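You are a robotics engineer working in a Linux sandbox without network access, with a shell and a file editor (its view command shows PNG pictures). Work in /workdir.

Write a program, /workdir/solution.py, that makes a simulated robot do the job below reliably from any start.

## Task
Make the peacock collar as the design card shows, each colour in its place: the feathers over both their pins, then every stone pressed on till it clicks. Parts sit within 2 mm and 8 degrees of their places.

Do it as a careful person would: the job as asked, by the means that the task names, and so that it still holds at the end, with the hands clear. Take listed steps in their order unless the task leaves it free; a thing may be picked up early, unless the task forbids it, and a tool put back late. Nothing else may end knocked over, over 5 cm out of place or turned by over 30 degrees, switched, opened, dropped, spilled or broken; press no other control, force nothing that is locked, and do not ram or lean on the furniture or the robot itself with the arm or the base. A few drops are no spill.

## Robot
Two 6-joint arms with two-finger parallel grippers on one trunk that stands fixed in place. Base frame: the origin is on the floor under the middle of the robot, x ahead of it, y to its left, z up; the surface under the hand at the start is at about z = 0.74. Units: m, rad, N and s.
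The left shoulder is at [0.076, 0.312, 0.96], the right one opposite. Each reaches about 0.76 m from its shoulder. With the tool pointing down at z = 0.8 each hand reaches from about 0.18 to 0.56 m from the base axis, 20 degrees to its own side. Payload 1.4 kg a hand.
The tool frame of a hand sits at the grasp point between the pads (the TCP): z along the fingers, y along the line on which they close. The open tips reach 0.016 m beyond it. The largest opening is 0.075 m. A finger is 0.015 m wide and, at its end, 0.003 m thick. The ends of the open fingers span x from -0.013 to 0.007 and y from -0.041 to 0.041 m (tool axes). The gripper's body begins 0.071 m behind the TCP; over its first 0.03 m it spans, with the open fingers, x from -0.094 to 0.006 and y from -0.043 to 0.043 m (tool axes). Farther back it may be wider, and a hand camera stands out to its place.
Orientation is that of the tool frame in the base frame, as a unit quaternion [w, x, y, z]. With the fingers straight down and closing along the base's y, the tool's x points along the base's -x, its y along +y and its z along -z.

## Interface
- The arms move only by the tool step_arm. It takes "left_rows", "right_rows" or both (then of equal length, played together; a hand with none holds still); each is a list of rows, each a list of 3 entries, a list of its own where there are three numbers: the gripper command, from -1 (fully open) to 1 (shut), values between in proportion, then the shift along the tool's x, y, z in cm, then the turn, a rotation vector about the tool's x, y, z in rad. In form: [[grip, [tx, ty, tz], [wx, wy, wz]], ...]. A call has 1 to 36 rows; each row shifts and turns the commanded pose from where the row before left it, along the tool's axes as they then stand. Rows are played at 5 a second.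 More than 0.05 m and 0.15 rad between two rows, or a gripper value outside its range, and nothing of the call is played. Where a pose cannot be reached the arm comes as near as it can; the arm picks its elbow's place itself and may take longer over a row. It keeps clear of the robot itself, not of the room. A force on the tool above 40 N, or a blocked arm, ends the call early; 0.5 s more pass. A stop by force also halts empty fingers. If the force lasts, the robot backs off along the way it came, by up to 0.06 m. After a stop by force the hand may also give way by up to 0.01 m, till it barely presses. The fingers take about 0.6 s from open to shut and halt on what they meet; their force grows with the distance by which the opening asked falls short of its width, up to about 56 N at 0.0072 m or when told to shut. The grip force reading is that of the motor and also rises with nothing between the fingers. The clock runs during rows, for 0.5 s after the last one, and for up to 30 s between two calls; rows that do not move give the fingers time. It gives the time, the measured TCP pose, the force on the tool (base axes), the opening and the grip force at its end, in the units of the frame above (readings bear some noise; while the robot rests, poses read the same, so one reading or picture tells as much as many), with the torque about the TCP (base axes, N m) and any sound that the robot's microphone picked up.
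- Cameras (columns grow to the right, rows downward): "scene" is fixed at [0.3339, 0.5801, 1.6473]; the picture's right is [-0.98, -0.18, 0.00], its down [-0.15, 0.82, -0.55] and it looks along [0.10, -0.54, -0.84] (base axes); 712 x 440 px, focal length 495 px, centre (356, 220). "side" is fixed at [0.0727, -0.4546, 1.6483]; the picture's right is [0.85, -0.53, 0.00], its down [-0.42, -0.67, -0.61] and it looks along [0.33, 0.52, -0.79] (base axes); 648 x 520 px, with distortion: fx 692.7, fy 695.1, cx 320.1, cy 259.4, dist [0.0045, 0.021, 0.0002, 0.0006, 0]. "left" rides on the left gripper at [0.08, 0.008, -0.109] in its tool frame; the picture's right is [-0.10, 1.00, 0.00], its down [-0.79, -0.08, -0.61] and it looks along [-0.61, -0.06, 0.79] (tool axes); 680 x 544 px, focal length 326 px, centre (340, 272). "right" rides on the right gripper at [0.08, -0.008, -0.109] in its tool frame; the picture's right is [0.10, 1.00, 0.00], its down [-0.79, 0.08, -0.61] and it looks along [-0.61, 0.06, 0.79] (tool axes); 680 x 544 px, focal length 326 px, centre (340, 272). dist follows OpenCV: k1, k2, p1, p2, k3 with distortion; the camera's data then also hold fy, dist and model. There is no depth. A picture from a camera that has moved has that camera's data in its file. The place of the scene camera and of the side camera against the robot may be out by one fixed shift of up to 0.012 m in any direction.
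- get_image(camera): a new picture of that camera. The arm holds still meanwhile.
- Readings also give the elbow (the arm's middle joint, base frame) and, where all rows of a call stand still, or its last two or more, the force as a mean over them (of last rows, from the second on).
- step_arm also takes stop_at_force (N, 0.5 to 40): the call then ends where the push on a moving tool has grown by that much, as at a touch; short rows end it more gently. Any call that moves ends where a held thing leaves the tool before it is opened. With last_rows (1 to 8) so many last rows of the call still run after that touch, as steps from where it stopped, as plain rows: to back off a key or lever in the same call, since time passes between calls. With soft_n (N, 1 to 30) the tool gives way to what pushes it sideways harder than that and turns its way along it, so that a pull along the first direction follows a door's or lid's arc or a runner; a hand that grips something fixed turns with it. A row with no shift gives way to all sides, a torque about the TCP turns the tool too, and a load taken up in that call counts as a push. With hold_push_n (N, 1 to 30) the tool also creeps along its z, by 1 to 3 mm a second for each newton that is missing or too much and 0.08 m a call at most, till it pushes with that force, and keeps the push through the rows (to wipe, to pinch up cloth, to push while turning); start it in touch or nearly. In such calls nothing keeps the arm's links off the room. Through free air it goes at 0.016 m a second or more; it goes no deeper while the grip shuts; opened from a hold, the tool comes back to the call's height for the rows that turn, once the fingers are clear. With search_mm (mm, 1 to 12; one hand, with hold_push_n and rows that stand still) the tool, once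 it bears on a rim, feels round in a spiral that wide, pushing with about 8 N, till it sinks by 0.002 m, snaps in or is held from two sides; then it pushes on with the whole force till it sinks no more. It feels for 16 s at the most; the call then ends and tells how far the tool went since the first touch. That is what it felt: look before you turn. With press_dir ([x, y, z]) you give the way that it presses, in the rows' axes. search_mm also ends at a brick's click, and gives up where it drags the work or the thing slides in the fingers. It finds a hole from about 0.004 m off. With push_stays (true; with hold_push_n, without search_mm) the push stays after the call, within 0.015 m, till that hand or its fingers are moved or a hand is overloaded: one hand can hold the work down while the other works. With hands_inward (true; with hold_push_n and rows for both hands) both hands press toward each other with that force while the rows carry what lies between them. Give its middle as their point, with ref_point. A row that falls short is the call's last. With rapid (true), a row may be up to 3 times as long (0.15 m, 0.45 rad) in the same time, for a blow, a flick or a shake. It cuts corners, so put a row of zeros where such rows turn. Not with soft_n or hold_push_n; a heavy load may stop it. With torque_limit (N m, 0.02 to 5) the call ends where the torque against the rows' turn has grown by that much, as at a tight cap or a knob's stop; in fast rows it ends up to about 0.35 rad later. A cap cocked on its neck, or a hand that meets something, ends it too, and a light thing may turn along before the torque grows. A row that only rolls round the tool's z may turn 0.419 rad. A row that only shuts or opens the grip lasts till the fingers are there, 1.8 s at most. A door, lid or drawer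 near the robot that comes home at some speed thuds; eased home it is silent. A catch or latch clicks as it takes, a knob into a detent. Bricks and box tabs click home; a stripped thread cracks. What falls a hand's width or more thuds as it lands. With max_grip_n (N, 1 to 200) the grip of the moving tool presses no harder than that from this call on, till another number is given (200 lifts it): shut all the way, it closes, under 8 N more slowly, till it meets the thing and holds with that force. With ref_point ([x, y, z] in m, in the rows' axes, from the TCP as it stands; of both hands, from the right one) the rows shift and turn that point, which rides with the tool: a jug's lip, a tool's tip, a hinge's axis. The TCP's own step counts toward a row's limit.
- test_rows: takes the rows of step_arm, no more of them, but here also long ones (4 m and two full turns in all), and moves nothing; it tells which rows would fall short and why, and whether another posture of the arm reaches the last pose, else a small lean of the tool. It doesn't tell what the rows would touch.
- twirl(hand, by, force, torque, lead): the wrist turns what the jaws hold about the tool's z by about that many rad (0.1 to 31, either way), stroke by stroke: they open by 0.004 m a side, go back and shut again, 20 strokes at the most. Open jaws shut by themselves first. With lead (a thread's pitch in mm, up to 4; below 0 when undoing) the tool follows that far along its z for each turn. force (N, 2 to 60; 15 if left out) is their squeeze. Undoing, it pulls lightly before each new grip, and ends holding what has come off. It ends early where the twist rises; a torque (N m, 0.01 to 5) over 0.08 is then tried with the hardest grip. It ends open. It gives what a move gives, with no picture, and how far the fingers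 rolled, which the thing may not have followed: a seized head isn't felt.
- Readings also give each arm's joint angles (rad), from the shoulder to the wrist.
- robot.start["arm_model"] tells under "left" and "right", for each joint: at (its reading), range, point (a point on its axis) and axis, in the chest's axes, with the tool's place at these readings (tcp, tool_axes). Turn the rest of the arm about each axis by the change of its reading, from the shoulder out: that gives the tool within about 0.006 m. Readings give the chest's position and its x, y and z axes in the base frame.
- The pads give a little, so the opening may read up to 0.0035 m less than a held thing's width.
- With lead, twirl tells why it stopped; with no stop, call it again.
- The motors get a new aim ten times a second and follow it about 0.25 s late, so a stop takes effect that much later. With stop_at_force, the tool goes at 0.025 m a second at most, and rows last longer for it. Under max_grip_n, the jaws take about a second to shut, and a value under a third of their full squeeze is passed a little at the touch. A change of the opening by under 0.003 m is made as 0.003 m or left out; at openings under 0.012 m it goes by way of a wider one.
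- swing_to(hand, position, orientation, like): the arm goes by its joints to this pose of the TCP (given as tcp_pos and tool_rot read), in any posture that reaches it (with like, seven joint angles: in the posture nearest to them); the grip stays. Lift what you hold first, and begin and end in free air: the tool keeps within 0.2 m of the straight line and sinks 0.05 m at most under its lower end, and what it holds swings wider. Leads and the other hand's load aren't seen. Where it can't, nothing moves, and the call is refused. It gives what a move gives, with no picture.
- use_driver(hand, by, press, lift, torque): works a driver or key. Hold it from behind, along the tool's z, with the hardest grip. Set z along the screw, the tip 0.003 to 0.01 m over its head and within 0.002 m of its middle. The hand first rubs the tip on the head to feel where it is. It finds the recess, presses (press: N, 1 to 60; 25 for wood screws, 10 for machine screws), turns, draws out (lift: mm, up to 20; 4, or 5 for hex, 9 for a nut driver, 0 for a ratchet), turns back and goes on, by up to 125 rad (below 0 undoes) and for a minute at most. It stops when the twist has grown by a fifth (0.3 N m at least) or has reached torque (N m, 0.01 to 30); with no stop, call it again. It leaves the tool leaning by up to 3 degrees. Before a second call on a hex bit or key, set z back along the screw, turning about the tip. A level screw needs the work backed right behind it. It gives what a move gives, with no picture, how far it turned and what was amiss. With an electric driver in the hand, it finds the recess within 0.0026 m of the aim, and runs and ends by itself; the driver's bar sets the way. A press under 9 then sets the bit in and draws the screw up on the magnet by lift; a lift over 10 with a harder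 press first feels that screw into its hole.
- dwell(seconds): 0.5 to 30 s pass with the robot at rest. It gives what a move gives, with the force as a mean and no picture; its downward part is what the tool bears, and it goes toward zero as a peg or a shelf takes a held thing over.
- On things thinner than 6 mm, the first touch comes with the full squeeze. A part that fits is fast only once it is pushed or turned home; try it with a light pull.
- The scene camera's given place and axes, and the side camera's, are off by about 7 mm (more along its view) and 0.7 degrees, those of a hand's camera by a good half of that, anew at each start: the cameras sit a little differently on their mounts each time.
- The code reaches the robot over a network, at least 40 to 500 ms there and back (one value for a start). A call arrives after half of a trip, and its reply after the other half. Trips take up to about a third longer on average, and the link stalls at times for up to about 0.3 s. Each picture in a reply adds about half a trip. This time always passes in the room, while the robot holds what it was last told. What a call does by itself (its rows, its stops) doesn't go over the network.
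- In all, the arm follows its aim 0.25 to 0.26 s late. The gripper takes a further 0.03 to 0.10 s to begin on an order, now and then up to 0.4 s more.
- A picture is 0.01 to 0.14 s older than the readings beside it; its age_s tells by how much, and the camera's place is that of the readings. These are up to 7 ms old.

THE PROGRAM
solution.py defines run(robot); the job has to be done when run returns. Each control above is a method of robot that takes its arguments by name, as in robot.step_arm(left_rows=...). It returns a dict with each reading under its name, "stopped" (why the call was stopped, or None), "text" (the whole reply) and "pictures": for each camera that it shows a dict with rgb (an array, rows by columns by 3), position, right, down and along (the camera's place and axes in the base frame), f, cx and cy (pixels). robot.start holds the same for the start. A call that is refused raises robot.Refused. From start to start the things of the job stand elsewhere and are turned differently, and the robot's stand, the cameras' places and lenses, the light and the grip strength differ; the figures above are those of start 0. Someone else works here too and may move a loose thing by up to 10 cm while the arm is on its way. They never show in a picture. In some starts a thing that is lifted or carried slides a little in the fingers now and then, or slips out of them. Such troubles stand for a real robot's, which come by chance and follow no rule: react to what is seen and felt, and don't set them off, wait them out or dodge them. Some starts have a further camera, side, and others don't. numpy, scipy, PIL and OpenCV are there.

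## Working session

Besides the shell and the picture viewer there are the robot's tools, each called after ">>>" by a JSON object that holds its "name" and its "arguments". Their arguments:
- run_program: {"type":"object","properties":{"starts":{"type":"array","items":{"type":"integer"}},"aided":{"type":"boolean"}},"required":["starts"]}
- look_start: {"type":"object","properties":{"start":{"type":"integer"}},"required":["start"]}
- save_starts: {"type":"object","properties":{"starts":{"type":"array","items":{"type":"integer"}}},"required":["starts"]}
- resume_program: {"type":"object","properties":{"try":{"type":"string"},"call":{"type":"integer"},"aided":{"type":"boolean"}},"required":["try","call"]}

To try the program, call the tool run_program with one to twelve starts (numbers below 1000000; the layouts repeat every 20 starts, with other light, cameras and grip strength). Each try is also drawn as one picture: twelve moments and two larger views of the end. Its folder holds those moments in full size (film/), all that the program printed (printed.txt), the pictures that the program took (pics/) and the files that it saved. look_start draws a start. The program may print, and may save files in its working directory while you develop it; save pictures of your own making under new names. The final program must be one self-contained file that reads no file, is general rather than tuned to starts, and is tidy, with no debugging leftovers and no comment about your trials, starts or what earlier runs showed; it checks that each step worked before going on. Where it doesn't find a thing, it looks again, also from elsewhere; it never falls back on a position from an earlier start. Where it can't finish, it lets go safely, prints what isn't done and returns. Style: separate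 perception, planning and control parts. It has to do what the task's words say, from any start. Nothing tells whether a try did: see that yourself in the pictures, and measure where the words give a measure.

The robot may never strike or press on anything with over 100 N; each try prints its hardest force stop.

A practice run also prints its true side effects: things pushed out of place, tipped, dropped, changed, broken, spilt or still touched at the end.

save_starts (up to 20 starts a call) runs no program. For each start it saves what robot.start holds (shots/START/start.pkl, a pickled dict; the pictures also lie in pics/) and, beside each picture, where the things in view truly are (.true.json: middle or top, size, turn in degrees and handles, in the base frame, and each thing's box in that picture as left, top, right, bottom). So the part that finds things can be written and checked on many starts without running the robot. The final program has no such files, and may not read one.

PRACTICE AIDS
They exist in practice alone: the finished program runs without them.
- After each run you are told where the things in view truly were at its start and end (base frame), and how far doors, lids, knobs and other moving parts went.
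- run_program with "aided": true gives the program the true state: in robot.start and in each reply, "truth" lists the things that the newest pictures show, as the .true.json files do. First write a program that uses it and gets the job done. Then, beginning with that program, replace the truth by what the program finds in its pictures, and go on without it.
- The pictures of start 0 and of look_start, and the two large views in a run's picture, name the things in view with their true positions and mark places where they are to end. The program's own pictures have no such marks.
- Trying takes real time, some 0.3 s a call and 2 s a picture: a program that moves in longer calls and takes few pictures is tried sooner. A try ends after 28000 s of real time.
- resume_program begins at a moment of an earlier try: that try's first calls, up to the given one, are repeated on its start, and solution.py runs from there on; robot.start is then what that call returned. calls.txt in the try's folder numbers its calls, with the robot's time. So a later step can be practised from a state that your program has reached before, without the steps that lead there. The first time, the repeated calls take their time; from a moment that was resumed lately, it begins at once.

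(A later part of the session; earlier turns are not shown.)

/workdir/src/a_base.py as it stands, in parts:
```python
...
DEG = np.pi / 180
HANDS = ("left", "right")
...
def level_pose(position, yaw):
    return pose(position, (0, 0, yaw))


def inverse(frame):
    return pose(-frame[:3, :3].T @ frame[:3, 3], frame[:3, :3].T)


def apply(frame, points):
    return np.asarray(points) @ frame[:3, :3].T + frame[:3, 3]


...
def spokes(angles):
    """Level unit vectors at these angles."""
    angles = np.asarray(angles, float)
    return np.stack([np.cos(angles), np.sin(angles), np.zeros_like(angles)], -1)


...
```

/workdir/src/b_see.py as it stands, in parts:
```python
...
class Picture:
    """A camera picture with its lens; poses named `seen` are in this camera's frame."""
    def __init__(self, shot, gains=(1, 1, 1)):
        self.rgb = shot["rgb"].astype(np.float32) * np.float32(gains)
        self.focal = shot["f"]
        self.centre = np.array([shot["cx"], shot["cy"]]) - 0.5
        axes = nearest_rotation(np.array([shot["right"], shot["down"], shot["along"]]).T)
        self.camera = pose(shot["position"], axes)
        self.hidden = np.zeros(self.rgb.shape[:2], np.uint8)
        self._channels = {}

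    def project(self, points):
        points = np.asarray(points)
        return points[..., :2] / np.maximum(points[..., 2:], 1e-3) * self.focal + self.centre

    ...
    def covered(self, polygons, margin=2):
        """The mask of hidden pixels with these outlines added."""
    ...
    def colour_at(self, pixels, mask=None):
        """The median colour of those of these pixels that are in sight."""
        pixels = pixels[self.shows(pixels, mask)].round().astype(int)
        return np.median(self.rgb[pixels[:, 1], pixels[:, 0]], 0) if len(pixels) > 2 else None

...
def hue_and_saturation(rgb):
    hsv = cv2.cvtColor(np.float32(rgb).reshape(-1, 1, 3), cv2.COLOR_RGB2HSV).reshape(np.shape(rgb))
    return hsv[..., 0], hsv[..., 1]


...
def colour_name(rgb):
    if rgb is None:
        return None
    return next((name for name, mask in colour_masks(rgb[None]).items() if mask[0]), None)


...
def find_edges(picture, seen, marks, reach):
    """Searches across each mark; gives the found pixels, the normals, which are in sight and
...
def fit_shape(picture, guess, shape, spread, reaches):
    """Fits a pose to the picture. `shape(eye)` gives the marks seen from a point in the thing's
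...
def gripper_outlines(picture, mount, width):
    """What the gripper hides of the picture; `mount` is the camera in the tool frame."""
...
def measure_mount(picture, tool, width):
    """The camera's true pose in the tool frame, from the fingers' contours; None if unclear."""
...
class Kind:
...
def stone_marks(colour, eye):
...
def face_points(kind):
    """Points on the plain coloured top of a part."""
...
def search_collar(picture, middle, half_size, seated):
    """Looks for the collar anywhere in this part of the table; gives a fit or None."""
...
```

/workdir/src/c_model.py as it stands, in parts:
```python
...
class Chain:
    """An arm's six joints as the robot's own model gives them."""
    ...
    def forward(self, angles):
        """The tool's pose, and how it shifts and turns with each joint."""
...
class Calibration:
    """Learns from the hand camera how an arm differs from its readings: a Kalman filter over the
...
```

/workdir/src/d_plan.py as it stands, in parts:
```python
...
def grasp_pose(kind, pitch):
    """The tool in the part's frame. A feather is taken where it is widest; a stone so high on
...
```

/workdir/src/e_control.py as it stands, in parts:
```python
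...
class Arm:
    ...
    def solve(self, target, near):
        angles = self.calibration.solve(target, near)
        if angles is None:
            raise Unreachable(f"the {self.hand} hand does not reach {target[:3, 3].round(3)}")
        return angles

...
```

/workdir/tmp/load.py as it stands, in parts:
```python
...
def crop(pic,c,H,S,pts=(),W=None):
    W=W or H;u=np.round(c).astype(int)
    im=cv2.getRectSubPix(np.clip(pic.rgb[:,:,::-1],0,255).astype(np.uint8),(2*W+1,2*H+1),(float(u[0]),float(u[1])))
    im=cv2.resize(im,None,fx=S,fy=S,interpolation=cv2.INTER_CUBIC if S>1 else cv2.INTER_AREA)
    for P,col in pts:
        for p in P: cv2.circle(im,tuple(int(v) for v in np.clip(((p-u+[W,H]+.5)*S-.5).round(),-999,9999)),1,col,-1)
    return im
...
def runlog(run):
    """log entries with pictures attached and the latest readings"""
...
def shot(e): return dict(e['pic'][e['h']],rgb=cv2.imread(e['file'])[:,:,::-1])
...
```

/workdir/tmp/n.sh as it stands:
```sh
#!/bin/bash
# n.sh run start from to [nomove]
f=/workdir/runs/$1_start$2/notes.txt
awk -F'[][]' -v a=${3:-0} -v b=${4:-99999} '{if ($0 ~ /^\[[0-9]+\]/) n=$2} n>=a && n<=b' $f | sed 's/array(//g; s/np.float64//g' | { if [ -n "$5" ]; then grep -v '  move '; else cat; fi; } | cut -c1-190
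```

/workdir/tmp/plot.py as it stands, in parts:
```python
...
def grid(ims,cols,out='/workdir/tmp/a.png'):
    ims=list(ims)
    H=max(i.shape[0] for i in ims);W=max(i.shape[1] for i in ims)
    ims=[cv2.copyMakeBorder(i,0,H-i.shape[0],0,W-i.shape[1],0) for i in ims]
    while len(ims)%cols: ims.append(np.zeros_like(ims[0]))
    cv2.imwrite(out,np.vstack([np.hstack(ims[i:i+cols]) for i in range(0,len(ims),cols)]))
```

```bash
cd /workdir; cat >> tmp/load.py <<'E'
def database(*names):
    for name in names:
        L=runlog(name)
        for d in pickle.load(open(f'/workdir/tmp/db/{name}.pkl','rb')):
            d['run']=name;d['e']=L[d['n']-1];d['id']=f"{name}/{d['n']}";yield d
def picture_of(d):
    p=Picture(shot(d['e']));p.camera=d['camera'];p.hidden=p.covered(gripper_outlines(p,d['mount'],d['width']));return p
ALL='011:3 012:0 012:1 012:2 012:4 012:5'.split()
def label(im,t): cv2.putText(im,t,(3,14),0,0.45,(0,255,255),1);return im
def bright(im): return (255*(im/255.)**0.6).astype(np.uint8)
E
cat > tmp/x.py <<'E'
exec(open('/workdir/tmp/load.py').read())
ims=[]
want='012:0/237 012:0/248 012:1/247 012:1/181 012:1/266 012:1/328 012:2/255 012:4/410 012:1/366 012:2/394 012:4/222 011:3/379'.split()
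for d in database(*ALL):
    if d['id'] not in want: continue
    p=picture_of(d)
    F=[f for f in d['fits'] if f['kind'][0]=='stone' and f['seen'] is None] or [f for f in d['fits'] if f['kind'][0]=='stone']
    if not F: print(d['id'],'none');continue
    f=F[0];k=Kind(*f['kind'])
    g=fit_shape(p,f['guess'],lambda eye:stone_marks(k.colour,eye),f['spread'],(9,7,5,4,3,2,1.5))
    M=stone_marks(k.colour,inverse(g.seen)[:3,3]);E=[find_edges(p,g.seen,m,1.5) for m in M]
    c=p.colour_at(p.project(apply(g.seen,face_points(k))))
    print(d['id'],f['by'],k,round(g.share,2),g.count,c,colour_name(c),[int(e[3].sum()) for e in E])
    pts=[(np.concatenate([p.project(apply(g.seen,m.points)) for m in M]),(0,0,255)),(np.concatenate([e[0][e[3]] for e in E]),(0,255,0))]
    p.rgb=255*(p.rgb/255)**0.6
    ims.append(label(crop(p,p.project(apply(g.seen,(0,0,.005))),22,7,pts),d['id']))
grid(ims,4)
E
python3 tmp/x.py
```

```text
011:3/379 sits_in orange stone 0.85 50 [253.  130.5  45.5] orange [19, 12, 21]
012:0/237 pick teal stone 0.76 45 [24.5 38.5 35.5] None [17, 17, 21]
012:0/248 see_held teal stone 0.64 25 [12. 27. 24.] teal [12, 9, 5]
012:1/181 see_held blue stone 0.94 34 [2. 2. 9.] None [12, 10, 12]
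012:1/247 pick teal stone 0.07 4 [21.  41.5 38.5] teal [21, 17, 21]
012:1/266 see_held teal stone 0.66 27 [ 6.  19.  15.5] None [13, 9, 9]
012:1/328 sits_in orange stone 0.81 48 [119.   53.5  15. ] orange [21, 12, 21]
012:1/366 pick teal stone 0.8 47 [17.  29.  25.5] None [21, 15, 21]
012:2/255 see_held teal stone 0.56 22 [ 3.5 13.5 11. ] None [14, 6, 5]
012:2/394 find_parts teal stone 0.39 23 [28.  73.  68.5] teal [21, 17, 21]
012:4/410 sits_in teal stone 0.58 19 [ 51. 113. 102.] teal [9, 4, 7]
```

View /workdir/tmp/a.png

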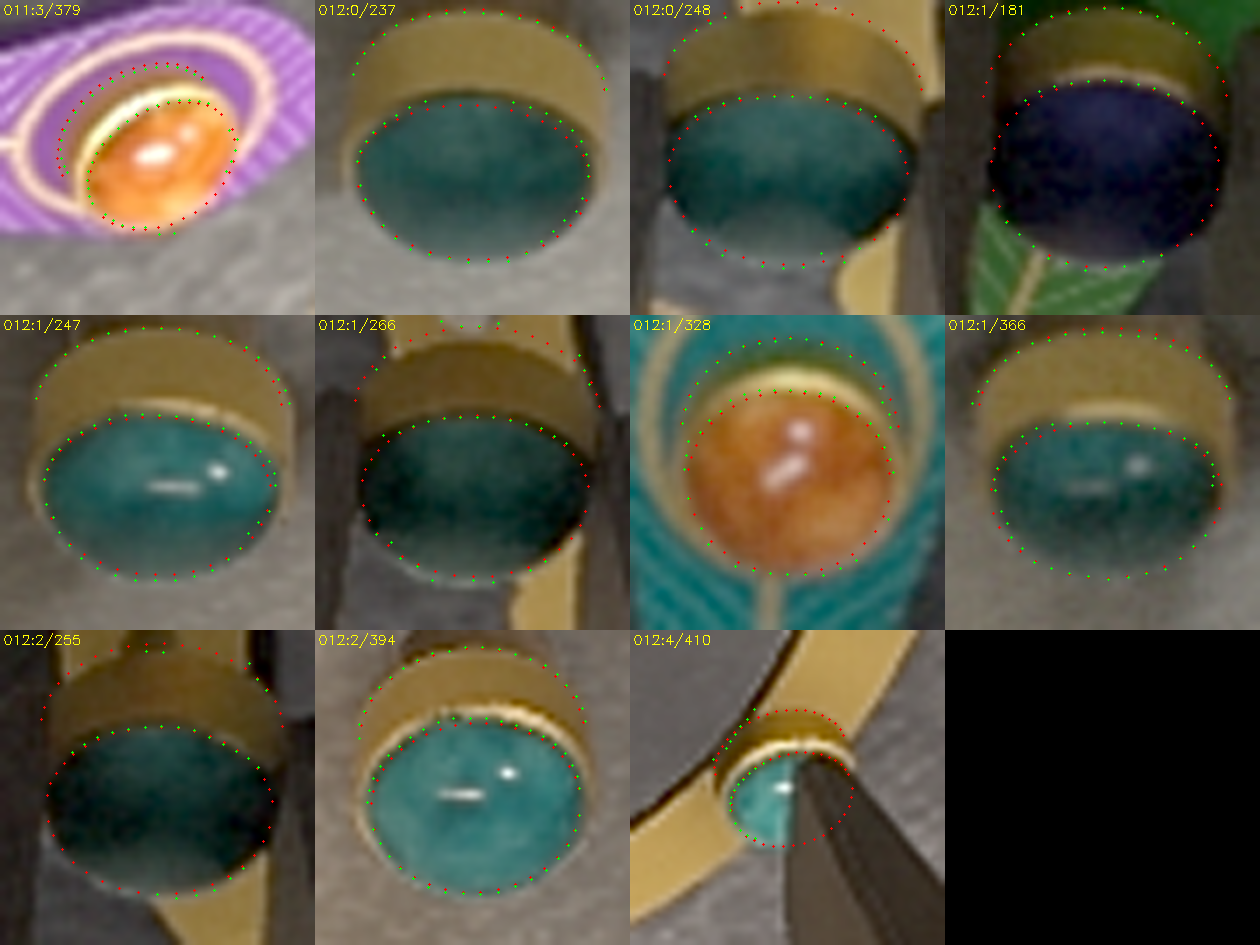

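```bash
cd /workdir; cat tmp/t1.py; cat > tmp/x.py <<'E'
exec(open('/workdir/tmp/load.py').read())
import collections
C=collections.defaultdict(list)
for d in database(*ALL):
    p=None;seenk=set()
    for f in d['fits']:
        if f['by']=='find_parts' and f['seen'] is None: continue
        if f['by']=='see_held' and f['by'] in seenk: continue
        seenk.add(f['by'])
        p=p or picture_of(d);k=Kind(*f['kind']);S=f['seen'] if f['seen'] is not None else f['guess']
        c=p.colour_at(p.project(apply(S,face_points(k))))
        if c is not None: C[k.name,k.colour].append((d['id'],f['by'],c,*hue_and_saturation(c[None])))
for k,v in sorted(C.items()):
    h=np.array([x[3][0] for x in v]);s=np.array([x[4][0] for x in v]);c=np.array([np.ptp(x[2]) for x in v])
    P=[0,1,5,50,95,99,100]
    print(k,len(v),'hue',np.percentile(h,P).round(),'sat',np.percentile(s,P[:4]),'ptp',np.percentile(c,P[:4]))
E
python3 tmp/x.py
```

```text
exec(open('/workdir/tmp/load.py').read())
import time
for s in range(20):
    r=pickle.load(open(f'shots/{s}/start.pkl','rb'));o=[]
    for h in HANDS:
        pic=Picture(r['pictures'][h]);ch=Chain(r,h);T=ch.forward(ch.start)[0];m=measure_mount(pic,T,0.075)
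        o.append(None if m is None else m[:3,3]*1e3)
        pic.camera=T@m;pic.hidden=pic.covered(gripper_outlines(pic,m,0.075));t=time.time()
        f=search_collar(pic,(0.42,0),(0.14,0.14))
        o.append(f and ((pic.camera@f.seen)[:3,3]*1e3,round(yaw_of(pic.camera@f.seen)/DEG),round(f.share,2),f.count))
    pic=Picture(r['pictures']['scene']);f=search_collar(pic,(0.42,0),(0.14,0.14))
    print(s,*o,'scene',f and ((pic.camera@f.seen)[:3,3]*1e3,round(yaw_of(pic.camera@f.seen)/DEG)),round(time.time()-t,2))
('feather', 'blue') 55 hue [ 80.  90. 108. 228. 233. 241. 245.] sat [0.27 0.33 0.45 0.87] ptp [27.5  28.04 29.35 47.  ]
('feather', 'green') 262 hue [ 67.  71.  84. 114. 121. 204. 222.] sat [0.13 0.22 0.35 0.66] ptp [ 6.5 10.8 16.  40. ]
('feather', 'purple') 139 hue [  2.   7. 246. 281. 291. 298. 352.] sat [0.49 0.52 0.56 0.62] ptp [14.5  16.88 20.45 52.5 ]
('feather', 'teal') 109 hue [ 31.  35.  62. 177. 181. 182. 183.] sat [0.31 0.55 0.64 0.85] ptp [17.5 21.  25.9 68. ]
('stone', 'blue') 247 hue [226. 228. 229. 232. 236. 240. 240.] sat [0.54 0.57 0.64 0.71] ptp [ 6.    8.96 11.65 71.  ]
('stone', 'green') 62 hue [ 96.  97. 100. 109. 113. 115. 115.] sat [0.54 0.54 0.56 0.62] ptp [13.5  14.41 20.52 50.75]
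('stone', 'orange') 246 hue [13. 17. 18. 21. 23. 24. 26.] sat [0.73 0.73 0.78 0.86] ptp [ 19.5   25.4   34.62 126.  ]
('stone', 'teal') 156 hue [106. 154. 162. 172. 177. 178. 179.] sat [0.15 0.29 0.49 0.62] ptp [ 6.5   7.33 12.62 61.75]
```

```bash
cd /workdir; cat > tmp/x.py <<'E'
exec(open('/workdir/tmp/load.py').read())
for s in range(20):
    r=pickle.load(open(f'shots/{s}/start.pkl','rb'));o=[]
    for h in HANDS+('scene',):
        pic=Picture(r['pictures'][h])
        if h!='scene':
            ch=Chain(r,h);T=ch.forward(ch.start)[0];m=measure_mount(pic,T,0.075)
            pic.camera=T@m;pic.hidden=pic.covered(gripper_outlines(pic,m,0.075))
        f=search_collar(pic,(0.45,0),(0.14,0.14),[])
        if not f: o.append(None);continue
        gold=pic.colour_at(pic.project(apply(f.seen,spokes(np.arange(40,320,5)*DEG)*0.0665)))
        board=pic.colour_at(pic.project(apply(f.seen,spokes(np.arange(0,360,5)*DEG)*0.045)))
        o.append((gold.round(),hue_and_saturation(gold[None])[0].round(),(board/board[1]).round(2),board[1]))
    print(s,*o)
E
python3 tmp/x.py | sed 's/array//g; s/, dtype=float32//g; s/np.float32//g'
```

```text
0 (([145., 108.,  45.]), ([38.]), ([1.07, 1.  , 0.96]), (95.0)) (([150., 121.,  52.]), ([42.]), ([1.03, 1.  , 1.  ]), (95.0)) (([174., 138.,  58.]), ([41.]), ([1.08, 1.  , 0.98]), (58.5))
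1 (([132., 102.,  43.]), ([40.]), ([1.03, 1.  , 0.95]), (88.5)) (([175., 135.,  56.]), ([40.]), ([1.07, 1.  , 0.96]), (69.0)) (([133., 103.,  45.]), ([40.]), ([1.05, 1.  , 0.96]), (99.0))
2 (([220., 160.,  64.]), ([37.]), ([1.17, 1.  , 0.93]), (81.0)) (([172., 132.,  54.]), ([40.]), ([1.09, 1.  , 0.96]), (70.0)) (([156., 114.,  47.]), ([37.]), ([1.12, 1.  , 0.9 ]), (73.5))
3 (([208., 164.,  70.]), ([41.]), ([1.06, 1.  , 0.93]), (71.0)) (([214., 166.,  71.]), ([40.]), ([1.07, 1.  , 0.95]), (77.0)) (([250., 226., 126.]), ([49.]), ([1.06, 1.  , 0.97]), (90.0))
4 (([158., 118.,  48.]), ([38.]), ([1.12, 1.  , 0.94]), (51.0)) (([184., 138.,  54.]), ([39.]), ([1.12, 1.  , 0.9 ]), (56.5)) (([126.,  91.,  36.]), ([36.]), ([1.11, 1.  , 0.91]), (73.0))
5 (([218., 167.,  71.]), ([39.]), ([1.07, 1.  , 0.95]), (74.0)) (([199., 151.,  64.]), ([39.]), ([1.11, 1.  , 0.95]), (57.0)) (([188., 146.,  66.]), ([39.]), ([1.1 , 1.  , 0.95]), (56.0))
6 (([206., 156.,  64.]), ([39.]), ([1.14, 1.  , 0.92]), (69.5)) (([254., 199.,  82.]), ([41.]), ([1.13, 1.  , 0.88]), (91.0)) (([132., 100.,  40.]), ([39.]), ([1.1 , 1.  , 0.91]), (95.0))
7 (([209., 157.,  66.]), ([38.]), ([1.1 , 1.  , 0.94]), (72.0)) (([198., 143.,  59.]), ([36.]), ([1.17, 1.  , 0.94]), (70.0)) (([240., 206., 109.]), ([44.]), ([1.13, 1.  , 0.97]), (60.0))
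8 (([205., 150.,  61.]), ([37.]), ([1.14, 1.  , 0.9 ]), (69.0)) (([159., 117.,  51.]), ([37.]), ([1.11, 1.  , 0.92]), (91.0)) (([174., 135.,  60.]), ([39.]), ([1.08, 1.  , 0.97]), (78.0))
9 None (([174., 153.,  69.]), ([48.]), ([0.94, 1.  , 1.03]), (69.0)) (([152., 116.,  49.]), ([39.]), ([1.05, 1.  , 0.93]), (100.0))
10 (([171., 136.,  57.]), ([42.]), ([1.03, 1.  , 0.97]), (55.0)) (([194., 152.,  63.]), ([40.]), ([1.05, 1.  , 0.96]), (61.5)) (([140., 108.,  44.]), ([40.]), ([1.05, 1.  , 0.94]), (74.5))
11 (([208., 150.,  62.]), ([36.]), ([1.16, 1.  , 0.94]), (82.0)) (([215., 167.,  70.]), ([40.]), ([1.08, 1.  , 0.95]), (83.5)) None
12 (([139., 104.,  44.]), ([38.]), ([1.1 , 1.  , 0.96]), (98.0)) (([172., 123.,  52.]), ([36.]), ([1.16, 1.  , 0.92]), (112.0)) (([205., 158.,  72.]), ([39.]), ([1.08, 1.  , 0.98]), (124.0))
13 (([168., 135.,  61.]), ([41.]), ([1.02, 1.  , 1.02]), (66.0)) (([178., 144.,  64.]), ([42.]), ([1.02, 1.  , 1.02]), (64.0)) (([255., 239., 132.]), ([52.]), ([1.04, 1.  , 1.01]), (52.5))
14 (([255., 227., 104.]), ([49.]), ([1.09, 1.  , 1.01]), (112.5)) (([220., 164.,  71.]), ([37.]), ([1.12, 1.  , 0.99]), (85.0)) (([236., 206., 108.]), ([46.]), ([1.06, 1.  , 1.02]), (77.5))
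15 (([200., 159.,  67.]), ([42.]), ([1.04, 1.  , 0.94]), (89.0)) (([188., 150.,  66.]), ([41.]), ([1.07, 1.  , 0.93]), (123.0)) None
16 (([179., 142.,  62.]), ([41.]), ([1.05, 1.  , 0.97]), (66.0)) (([199., 154.,  62.]), ([40.]), ([1.07, 1.  , 0.93]), (69.0)) (([127., 110.,  54.]), ([46.]), ([0.92, 1.  , 1.02]), (122.0))
17 (([201., 153.,  64.]), ([39.]), ([1.09, 1.  , 0.96]), (86.0)) (([220., 164.,  67.]), ([38.]), ([1.12, 1.  , 0.94]), (81.0)) (([136., 104.,  45.]), ([39.]), ([1.04, 1.  , 0.96]), (93.0))
18 (([180., 138.,  64.]), ([38.]), ([1.09, 1.  , 1.05]), (57.0)) (([213., 168.,  77.]), ([40.]), ([1.05, 1.  , 1.  ]), (72.0)) (([166., 121.,  53.]), ([36.]), ([1.13, 1.  , 0.98]), (67.0))
19 (([153., 113.,  47.]), ([37.]), ([1.09, 1.  , 0.93]), (107.0)) (([168., 135.,  59.]), ([42.]), ([1.02, 1.  , 0.97]), (75.0)) (([113.,  85.,  38.]), ([37.]), ([1.09, 1.  , 0.94]), (92.0))
```

```bash
cd /workdir; cat > tmp/x.py <<'E'
exec(open('/workdir/tmp/load.py').read())
L=runlog('012:1')
e=[e for e in L if e['name']=='get_image'][6]
for t in e['r']['truth'] if isinstance(e['r']['truth'],list) else [e['r']['truth']]: print(str(t)[:1500])
print(L[3]['r'].keys())
E
python3 tmp/x.py; tmp/n.sh 012 2 372 378 x;  tmp/n.sh 012 1 243 248 
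```

```text
{'name': 'large feather drop', 'centre': [0.386, -0.218, 0.758], 'size': [0.078, 0.034, 0.006], 'yaw': -178.0, 'tilt': 0, 'foot_top_z': [0.755, 0.761]}
{'name': 'feather drop', 'centre': [0.52, 0.237, 0.758], 'size': [0.065, 0.027, 0.006], 'yaw': -180.0, 'tilt': 0, 'foot_top_z': [0.755, 0.761]}
{'name': 'feather drop', 'centre': [0.532, -0.311, 0.758], 'size': [0.065, 0.027, 0.006], 'yaw': -178.0, 'tilt': 0, 'foot_top_z': [0.755, 0.761]}
{'name': 'feather drop', 'centre': [0.52, 0.342, 0.758], 'size': [0.065, 0.027, 0.006], 'yaw': -180.0, 'tilt': 0, 'foot_top_z': [0.755, 0.761]}
{'name': 'feather drop', 'centre': [0.529, -0.206, 0.758], 'size': [0.065, 0.027, 0.006], 'yaw': -178.0, 'tilt': 0, 'foot_top_z': [0.755, 0.761]}
{'name': 'feather drop', 'centre': [0.52, 0.186, 0.758], 'size': [0.065, 0.027, 0.006], 'yaw': -180.0, 'tilt': 0, 'foot_top_z': [0.755, 0.761]}
{'name': 'feather drop', 'centre': [0.534, -0.362, 0.758], 'size': [0.065, 0.027, 0.006], 'yaw': -178.0, 'tilt': 0, 'foot_top_z': [0.755, 0.761]}
{'name': 'feather drop', 'centre': [0.52, 0.291, 0.758], 'size': [0.065, 0.027, 0.006], 'yaw': -180.0, 'tilt': 0, 'foot_top_z': [0.755, 0.761]}
{'name': 'feather drop', 'centre': [0.531, -0.257, 0.758], 'size': [0.065, 0.027, 0.006], 'yaw': -178.0, 'tilt': 0, 'foot_top_z': [0.755, 0.761]}
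{'name': 'snap stone', 'centre': [0.423, 0.239, 0.76], 'size': [0.016, 0.016, 0.011], 'yaw': 90.0, 'tilt': 0, 'foot_top_z': [0.755, 0.766]}
{'name': 'snap stone', 'centre': [0.368, 0.189, 0.76], 'size': [0.016, 0.016, 0.011], 'yaw': 90.0, 'tilt': 0, 'foot_top_z': [0.755, 0.766]}
{'name': 'snap stone', 'centre': [0.436, -0.312, 0.76], 'size': [0.016, 0.016, 0.011], 'yaw': 92.0, 'tilt': 0, 'foot_top_z': [0.755, 0.766]}
{'name': 'snap stone', 'centre': [0.368, 0.284, 0.76], 'size': [0.016, 0.016, 0.011], 'yaw': 90.0, 'tilt': 0, 'foot_top_z': [0.755, 0.766]}
{'name': 'snap stone', 'centre': [0.382, -0.363, 0.76], 'size': [0.016, 0.016, 0.011], 'yaw': 92.0, 'tilt': 0, 'foot_top_z': [0.755, 0.766]}
{'name': 'snap stone', 'centre': [0.423, 0.189, 0.76], 'size': [0.016, 0.016, 0.011], 'yaw': 90.0, 'tilt': 0, 'foot_top_z': [0.755, 0.766]}
{'name': 'snap stone', 'centre': [0.38, -0.268, 0.76], 'size': [0.016, 0.016, 0.011], 'yaw': 92.0, 'tilt': 0, 'foot_top_z': [0.755, 0.766]}
dict_keys(['stopped', 'text', 'time_s', 'left_tcp_pos', 'left_tool_rot', 'left_ft_force', 'left_torque', 'left_gripper_width', 'left_gripper_force', 'left_joint angles', 'left_elbow', 'right_tcp_pos', 'right_tool_rot', 'right_ft_force', 'right_torque', 'right_gripper_width', 'right_gripper_force', 'right_joint angles', 'right_elbow', "right joints allow a turn about the tool's z of", 'chest position', 'chest axes', 'truth'])
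[373]   collar 0.98 271 [ 1.6  2.1  4.8  0.4 -0.1 -0.3]
[373]     blue stone 0.97 57 [452.9  88.6 748.4  -0.3  -0.1   1.2]
[373]     orange stone 0.88 52 [496.2  97.  748.4  -0.2   0.1  17.2]
[373]     teal stone 0.68 40 [526.6 -77.8 750.7  -0.4   0.4   3. ]
[373]     orange stone 0.66 39 [ 495.  -134.4  750.5   -0.8    0.3    3.5]
[373] == right teal stone on the band's left stud try 2 from [526.6 -77.8 750.7]
[375]    -> False
[376] == left teal stone on the band's left stud try 3 from [416.8 348.8 754.6]
[378]    -> False
[243]     teal stone 1.0 59 [ 434.2 -257.1  753.9   -0.2   -0.1    3.9]
[243]    -> False
[243] == right teal stone on the band's right stud try 1 from [ 433.2 -258.   755.4]
[244]   move right dq [-1.2  9.7 -5.5 -1.  -3.1 -1.3] dx [ 0.9  0.1 -2.1] lag [  5.5  13.   11.7 -11.7  10.6   8.2] F 1.4
[245]     teal stone 1.0 59 [ 438.  -255.1  751.5    0.1   -0.8   -5.5]
[246]   move right dq [ 1.1  5.5 -9.2  6.6 -2.2  3. ] dx [ 1.   1.1 -0.2] lag [  5.7  12.   12.4 -11.6  11.    8.3] F 0.5
[247]   part gone
[248]    -> False
[248] == right teal stone on the band's right stud try 2 from [ 438.  -255.1  751.5]
```

```bash
cd /workdir; cat > tmp/x.py <<'E'
exec(open('/workdir/tmp/load.py').read())
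st=pickle.load(open('shots/3/start.pkl','rb'))
ch=Chain(st,'left');c=Calibration(ch,np.eye(4));print(ch.points,ch.limits)
for h in (0,0.03,0.045):
  print('height',h)
  for r in np.arange(0.44,0.63,0.02):
    o=[]
    for pitch in np.arange(0,0.81,0.1):
        a=c.solve(level_pose((ch.points[0][0]+r,ch.points[0][1],0.762+h),0)@grasp_pose(Kind('stone','teal'),pitch),ch.start)
        o.append(0 if a is None else a[2])
    print(round(r,2),np.round(o,2))
E
python3 tmp/x.py; grep -h 'press 1[28]' runs/012_start[0124]/notes.txt | awk '{print}' | cut -c1-120 | tail -50
```

```text
[[0.06 0.3  0.92]
 [0.08 0.29 0.96]
 [0.14 0.25 1.21]
 [0.35 0.12 1.23]
 [0.39 0.1  1.16]
 [0.35 0.12 1.12]] [[-2.58  3.02]
 [-1.54  2.06]
 [ 0.03  3.05]
 [-1.54  1.54]
 [ 0.03  3.11]
 [-2.06  2.06]]
height 0
0.44 [1.09 1.3  1.48 1.64 1.79 1.93 2.06 2.17 2.28]
0.46 [0.88 1.14 1.34 1.52 1.68 1.82 1.96 2.08 2.19]
0.48 [0.56 0.94 1.19 1.38 1.56 1.71 1.85 1.98 2.09]
0.5 [0.   0.66 1.   1.23 1.43 1.59 1.74 1.87 1.99]
0.52 [0.   0.   0.76 1.06 1.28 1.47 1.63 1.77 1.89]
0.54 [0.   0.   0.   0.84 1.11 1.32 1.5  1.65 1.78]
0.56 [0.   0.   0.   0.46 0.91 1.17 1.36 1.53 1.67]
0.58 [0.   0.   0.   0.   0.61 0.97 1.21 1.39 1.54]
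0.6 [0.   0.   0.   0.   0.   0.71 1.03 1.24 1.41]
0.62 [0.   0.   0.   0.   0.   0.   0.79 1.07 1.26]
height 0.03
0.44 [1.05 1.26 1.44 1.61 1.76 1.9  2.03 2.15 2.26]
0.46 [0.82 1.09 1.3  1.48 1.64 1.79 1.93 2.05 2.17]
0.48 [0.42 0.88 1.14 1.35 1.52 1.68 1.82 1.96 2.08]
0.5 [0.   0.57 0.95 1.19 1.39 1.56 1.72 1.85 1.98]
0.52 [0.   0.   0.68 1.01 1.24 1.43 1.6  1.74 1.87]
0.54 [0.   0.   0.   0.77 1.07 1.29 1.47 1.63 1.77]
0.56 [0.   0.   0.   0.   0.85 1.13 1.33 1.5  1.65]
0.58 [0.   0.   0.   0.   0.5  0.93 1.17 1.37 1.53]
0.6 [0.   0.   0.   0.   0.   0.64 0.99 1.22 1.39]
0.62 [0.   0.   0.   0.   0.   0.   0.74 1.04 1.24]
height 0.045
0.44 [1.02 1.23 1.42 1.58 1.73 1.88 2.01 2.13 2.25]
0.46 [0.78 1.06 1.27 1.46 1.62 1.77 1.91 2.04 2.16]
0.48 [0.   0.84 1.11 1.32 1.5  1.66 1.81 1.94 2.06]
0.5 [0.   0.48 0.91 1.16 1.37 1.54 1.7  1.84 1.96]
0.52 [0.   0.   0.62 0.98 1.22 1.41 1.58 1.73 1.86]
0.54 [0.   0.   0.   0.72 1.04 1.27 1.45 1.61 1.75]
0.56 [0.   0.   0.   0.   0.81 1.1  1.31 1.49 1.64]
0.58 [0.   0.   0.   0.   0.   0.89 1.15 1.35 1.51]
0.6 [0.   0.   0.   0.   0.   0.59 0.96 1.2  1.38]
0.62 [0.   0.   0.   0.   0.   0.   0.7  1.01 1.23]
[288]   press 18 [0.5, -1.3, 20.0] [  1.  -2.  14. -16.  -4.   0.] [-0.5 -1.  -2.5]
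[304]   press 12 [0.9, 0.0, 13.6] [ 0. -2.  7. -7. -2.  0.] [-0.4 -0.2 -0.8]
[305]   press 18 [-0.5, -0.5, 16.5] [ 0.  0. 11. -9. -2.  0.] [-1.4  0.4 -2.5]
[323]   press 12 [-0.3, 0.1, 13.4] [  0.   0.   9. -10.   0.   0.] [-0.4  0.3 -2.2]
[339]   press 12 [1.4, -0.6, 10.2] [-4.  2.  0. -2. -2.  0.] [ 1.   1.  -0.9]
[340]   press 18 [-0.4, 1.4, 16.4] [-2.  3.  4. -9. -2.  0.] [ 0.6  0.2 -2.3]
[356]   press 12 [0.4, -1.1, 10.1] [0. 3. 2. 0. 0. 0.] [-0.8  0.8 -1.8]
[357]   press 18 [0.4, 1.0, 14.3] [ 0.  7.  2. -1.  2.  0.] [-0.9  1.4 -3.5]
[426]   press 12 [-0.2, -0.6, 9.9] [-3.  2.  3. -5. -3.  0.] [ 0.3 -0.9 -1.7]
[427]   press 18 [-0.6, -0.2, 15.7] [-3. 13. -9.  4. -5.  0.] [-0.3 -0.8 -3.9]
[188]   press 12 [-1.0, 0.2, 8.1] [-2.  5.  1. -2. -2.  0.] [-0.3 -0.8 -2.1]
[189]   press 18 [0.5, 1.1, 13.1] [-2.  8.  5. -7. -2. -1.] [-0.9 -1.3 -4.2]
[205]   press 12 [0.9, 0.6, 8.8] [-2.  4.  2. -2. -2. -2.] [-0.5 -0.9 -2. ]
[206]   press 18 [0.5, -0.2, 12.8] [-2.  9.  4. -7.  0. -2.] [-0.7 -1.4 -4.4]
[222]   press 12 [1.2, 0.7, 11.8] [ 0.  4.  2. -4. -1. -2.] [-0.4 -0.1 -2.1]
[223]   press 18 [0.2, 1.4, 14.5] [-2.  9.  2. -5. -1. -2.] [-0.6 -1.1 -4.1]
[242]   press 12 [1.7, 1.3, 10.8] [-3.  6.  7. -9. -1. -2.] [-0.4 -1.6 -4.4]
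[258]   press 12 [3.0, 1.8, 10.6] [-5.  5.  5. -3. -2.  0.] [-0.5 -2.7 -3.7]
[259]   press 18 [0.2, 0.1, 15.8] [ -3.   1.  23. -15.   0.   0.] [-2.6 -3.  -6.2]
[278]   press 12 [0.8, 0.0, 7.9] [-1.  7. -3.  0. -3.  0.] [-0.4  0.2 -2.5]
[279]   press 18 [2.0, -0.4, 16.4] [-1. 14. -8.  0. -3.  0.] [-0.2  0.1 -4.7]
[295]   press 12 [0.8, 0.3, 9.5] [-1.  4.  2. -2. -3.  0.] [-0.8  0.4 -2.2]
[296]   press 18 [-0.4, 0.5, 14.6] [-1.  7.  3. -6. -5.  0.] [-0.9  0.  -3.8]
[318]   press 12 [0.7, -1.2, 11.4] [-1.  3.  2. -3. -3.  0.] [-0.4  0.3 -1.7]
[319]   press 18 [-0.3, 0.8, 14.9] [-1.  7.  5. -7. -5.  0.] [-1.2  0.5 -4. ]
[335]   press 12 [0.0, -1.3, 8.5] [-1.  5. -2.  0. -3. -2.] [-0.2  0.1 -1.6]
[336]   press 18 [-1.6, 0.1, 14.3] [ 0.  9.  2. -7. -3.  0.] [-0.8 -0.1 -4.3]
[352]   press 12 [-0.2, -0.3, 10.3] [-1.  5. -4.  3. -4.  0.] [-0.3  0.  -1.2]
[353]   press 18 [1.3, -1.0, 16.1] [ 0. 10. -4.  2. -6.  0.] [-1.4 -0.  -3.4]
[178]   press 12 [-0.2, -1.5, 10.4] [-4.  0.  0. -2.  0. -2.] [ 1.2 -0.8 -0. ]
[179]   press 18 [0.0, -0.3, 15.2] [ 0.  0.  2. -4.  0. -2.] [ 0.2  0.  -0.4]
[196]   press 12 [0.1, -0.3, 8.1] [-2.  0.  0. -2.  0. -2.] [ 0.8 -0.4 -0.1]
[197]   press 18 [0.0, -1.3, 14.8] [-2.  2.  2. -3.  0. -2.] [-0.  -0.8 -1. ]
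[214]   press 12 [0.7, 0.1, 9.8] [-4.  0.  0.  0.  0.  0.] [ 0.5 -1.2  0. ]
[215]   press 18 [0.3, -0.5, 14.7] [-4.  0.  2. -2.  0.  0.] [ 0.2 -1.4 -0.4]
[240]   press 12 [0.2, -0.6, 9.2] [-2.  2.  2. -2.  0.  0.] [-0.2 -1.  -1.3]
[241]   press 18 [-1.4, 0.4, 12.5] [-2.  3.  5. -9.  2.  0.] [ 0.4 -1.1 -2.4]
[261]   press 12 [0.0, -0.3, 6.6] [-4.  4.  0. -1.  0. -1.] [ 0.1 -1.6 -1.4]
[262]   press 18 [-0.4, -0.2, 14.7] [-4.  6.  2. -3.  0.  0.] [-0.5 -1.8 -2.6]
[284]   press 12 [-0.2, -1.1, 11.3] [-2.  3.  3. -4. -2. -2.] [-0.1  0.8 -1.9]
[285]   press 18 [0.8, -0.5, 16.5] [ -3.   3.   8. -12.   0.  -2.] [ 0.5  1.3 -3.2]
[303]   press 12 [-0.8, 0.2, 12.2] [-4.  2.  2. -3.  0.  0.] [ 0.8  1.4 -1.2]
[304]   press 18 [-0.6, -1.0, 18.4] [-4.  5.  4. -8.  2. -2.] [ 1.   1.7 -2.9]
[328]   press 12 [0.8, -0.8, 13.6] [-2.  3.  3. -7. -2.  0.] [ 0.4  0.2 -1.9]
[329]   press 18 [-0.9, -0.1, 17.4] [-3.  5.  5. -9. -2. -1.] [ 0.3  1.  -3.1]
[340]   press 12 [0.1, -1.2, 14.2] [-4.  2.  4. -4. -2.  0.] [ 0.4  1.4 -1.6]
[341]   press 18 [1.5, -0.5, 20.9] [ -5.   4.   7. -11.  -2.   0.] [ 0.8  1.5 -3.1]
[362]   press 12 [1.2, 0.7, 14.3] [ -5.   8.   5. -10.  -5.   0.] [ 0.5  1.3 -4.2]
[378]   press 12 [0.7, -0.2, 12.1] [-4.  4.  5. -5. -2.  0.] [ 0.5  1.8 -2.8]
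[403]   press 12 [-2.9, 2.2, 10.8] [ -4.  -3.  24. -23.  -1.  -2.] [ 0.7  1.8 -4.5]
```

```bash
cd /workdir; tmp/n.sh 012 2 155 170 | grep -v held;  tmp/n.sh 012 4 231 240 | grep -v held; tmp/n.sh 012 4 321 328 | grep -v held; tmp/n.sh 012 1 316 322 | grep -v held
```

```text
[156]   move right dq [  1.4   5.5 -12.    4.    0.3   5.5] dx [1.4 1.4 0.4] lag [  4.8  17.5   7.1 -10.6  10.    5.6] F 0.6
[157]   collar 0.95 122 [ 1.7  1.   0.7  0.4 -0.1 -0.2]
[158]   move right dq [  0.1 -13.6 -23.7  32.1  -0.6   2. ] dx [ 2.3  1.3 11.4] lag [  4.6  16.9   8.1 -11.1  10.    4.9] F 5.5
[159]   collar 0.93 111 [-0.4  0.5 -0.8  0.2  0.1 -0.1]
[159]   PART-SLOT [ 0.9 -2.9 11.3 -0.3  0.  -0.1] probe [0. 0.] lead [0. 0. 0.]
[160]   move right dq [ -1.   -9.6 -28.6  54.3  -2.5   1.5] dx [-1.6 -0.8 11. ] lag [  4.6  16.9   8.1 -11.1  10.    4.9] F 11.1
[161]   collar 0.93 96 [-0.3  0.1 -1.9  0.1  0.4  0. ]
[161]   PART-SLOT [-1.3  3.  11.5  0.5  0.4 -0.2] probe [0. 0.] lead [-1.4 -0.4  0. ]
[162]   move right dq [  1.4 -18.1 -14.9  24.8   2.    3.7] dx [ 1.8  1.3 11.4] lag [  4.6  16.9   8.1 -11.1  10.    4.9] F 4.4
[163]   collar 0.92 111 [-1.   0.6 -1.5  0.1  0.3  0. ]
[163]   PART-SLOT [ 0.9 -2.9 11.7 -0.7  0.  -0.1] probe [0. 0.] lead [0.  0.2 0. ]
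[164]   move right dq [  2.7 -12.  -24.5  32.9   8.5   1.1] dx [ 2.4  0.9 11.1] lag [  4.6  16.9   8.1 -11.1  10.    4.9] F 7.9
[165]   collar 0.94 104 [-0.7  1.1 -0.8  0.3  0.2  0. ]
[165]   PART-SLOT [-1.5 -1.8 11.1 -0.7  0.6  0.1] probe [-1.  0.] lead [-1.3 -0.3  0. ]
[166]   move right dq [ -1.9 -17.7 -12.6  20.5   2.4  -0.3] dx [ 2.8 -0.1 10.7] lag [  4.6  16.9   8.1 -11.1  10.    4.9] F 3.9
[167]   collar 0.94 108 [-0.3  0.3 -1.1  0.1  0.1 -0.1]
[167]   PART-SLOT [ 0.7 -1.4 10.5 -0.6 -0.   0. ] probe [1. 0.] lead [-2.1 -0.1  0. ]
[168]   move right dq [ -0.3   3.3 -13.9   9.7   1.9  -1. ] dx [1.9 0.4 1.8] lag [  4.6  16.9   8.1 -11.1  10.    4.9] F 3.1
[169]   collar 0.95 89 [-1.5  0.5 -0.5  0.4  0.2 -0.2]
[169]   PART-SLOT [-0.  -0.1  1.5 -0.2  0.5  0.2] probe [0. 1.] lead [-2.7  0.1  0. ]
[232]   move right dq [-4.5  0.6 -7.6  0.9  2.1 -3.1] dx [ 3.1 -1.2  1.3] lag [  4.4  18.4   9.4 -19.2   9.5   7.4] F 1.0
[233]   collar 0.86 166 [ 0.4 -0.2 -0.4 -0.   0.   0.8]
[234]   move right dq [ -6.6 -12.   -5.4  12.7  -1.2  -5.6] dx [ 2.1 -2.2  6.3] lag [  4.9  18.4  10.3 -19.3   9.2   7.8] F 3.8
[235]   collar 0.85 159 [-0.6  0.2  0.1 -0.1  0.2  0.1]
[235]   PART-SLOT [ 1.7 -3.2  4.4  0.1 -0.8 -0.1] probe [0. 0.] lead [0. 0. 0.]
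[236]   move right dq [-10.  -10.8  -5.2  13.8  -1.  -11. ] dx [ 2.3 -4.   5.8] lag [  4.9  18.4  10.3 -19.3   9.2   7.8] F 4.3
[237]   collar 0.85 159 [-1.3  0.6 -0.  -0.2  0.3  0.2]
[237]   PART-SLOT [ 0.9 -4.   4.1  0.  -1.1 -0.1] probe [0. 0.] lead [-1.3  1.2  0. ]
[238]   move right dq [ -1.2 -13.   11.8  -6.9   6.8  -3.3] dx [ 0.7 -1.7  2.7] lag [  4.9  18.4  10.3 -19.3   9.2   7.8] F 0.9
[239]   collar 0.88 168 [-1.1  1.4  0.   0.1  0.  -0.3]
[239]   PART-SLOT [-0.2  0.1  1.4 -0.4 -0.   0.4] probe [0. 0.] lead [-2.3  3.   0. ]
[240]   press 12 [0.2, -0.6, 9.2] [-2.  2.  2. -2.  0.  0.] [-0.2 -1.  -1.3]
[322]   move left dq [ 3.2 -7.3  8.5 -0.8  0.2  7.2] dx [-2.3  0.3  1. ] lag [ 8.7  6.   1.4  3.7 11.6 10.5] F 0.7
[323]   collar 0.99 204 [-0.3 -0.2  0.7  0.   0.3 -0.6]
[324]   move left dq [ -2.5 -18.4  11.7   7.6  -1.3  -4. ] dx [-1.2  2.8  4.8] lag [ 8.3  7.   0.4  3.8 11.6  9.6] F 3.8
[325]   collar 1.0 183 [-0.5 -0.5 -0.8  0.1  0.3 -0.3]
[325]   PART-SLOT [-3.   0.8  3.9  0.  -2.7  0.2] probe [0. 0.] lead [0. 0. 0.]
[326]   move left dq [ -0.3 -11.1   9.5  -1.3  -1.4  -1.8] dx [-0.8  0.8  2.4] lag [ 8.3  7.   0.4  3.8 11.6  9.6] F 3.2
[327]   collar 0.99 188 [-0.6 -0.4 -0.4  0.1  0.3 -0.4]
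[327]   PART-SLOT [ 0.4 -0.6  1.2  0.1 -1.5  0.3] probe [0. 0.] lead [ 0.6 -1.5  0. ]
[328]   press 12 [0.8, -0.8, 13.6] [-2.  3.  3. -7. -2.  0.] [ 0.4  0.2 -1.9]
[317]   move left dq [ 1.2  4.2 -2.4  0.1  1.4 -1.6] dx [-0.1 -0.2 -1.2] lag [ 4.  17.1  4.  -9.  10.6  6. ] F 0.0
[318]   collar 0.99 212 [-0.  -0.4  0.9 -0.1 -0.1  0.4]
[319]   move left dq [  1.4 -18.8   8.3  21.1   0.5   4.7] dx [-4.2  1.9  6.8] lag [ 3.8 16.6  4.3 -9.  10.5  6.2] F 3.1
[320]   collar 0.99 192 [-0.6 -0.  -0.6  0.1  0.1  0. ]
[320]   PART-SLOT [-3.7 -0.2  5.3  0.  -1.2  0.1] probe [0. 0.] lead [0. 0. 0.]
[321]   move left dq [-0.6 -4.6 -4.2 17.   2.3 -1.4] dx [-1.2  1.7  3.4] lag [ 3.8 16.6  4.3 -9.  10.5  6.2] F 3.2
[322]   collar 0.98 196 [-0.2  0.2 -0.1 -0.1  0.  -0.2]
[322]   PART-SLOT [ 0.2  0.3  2.2  0.2 -0.   0.2] probe [0. 0.] lead [ 1.8 -1.   0. ]
```

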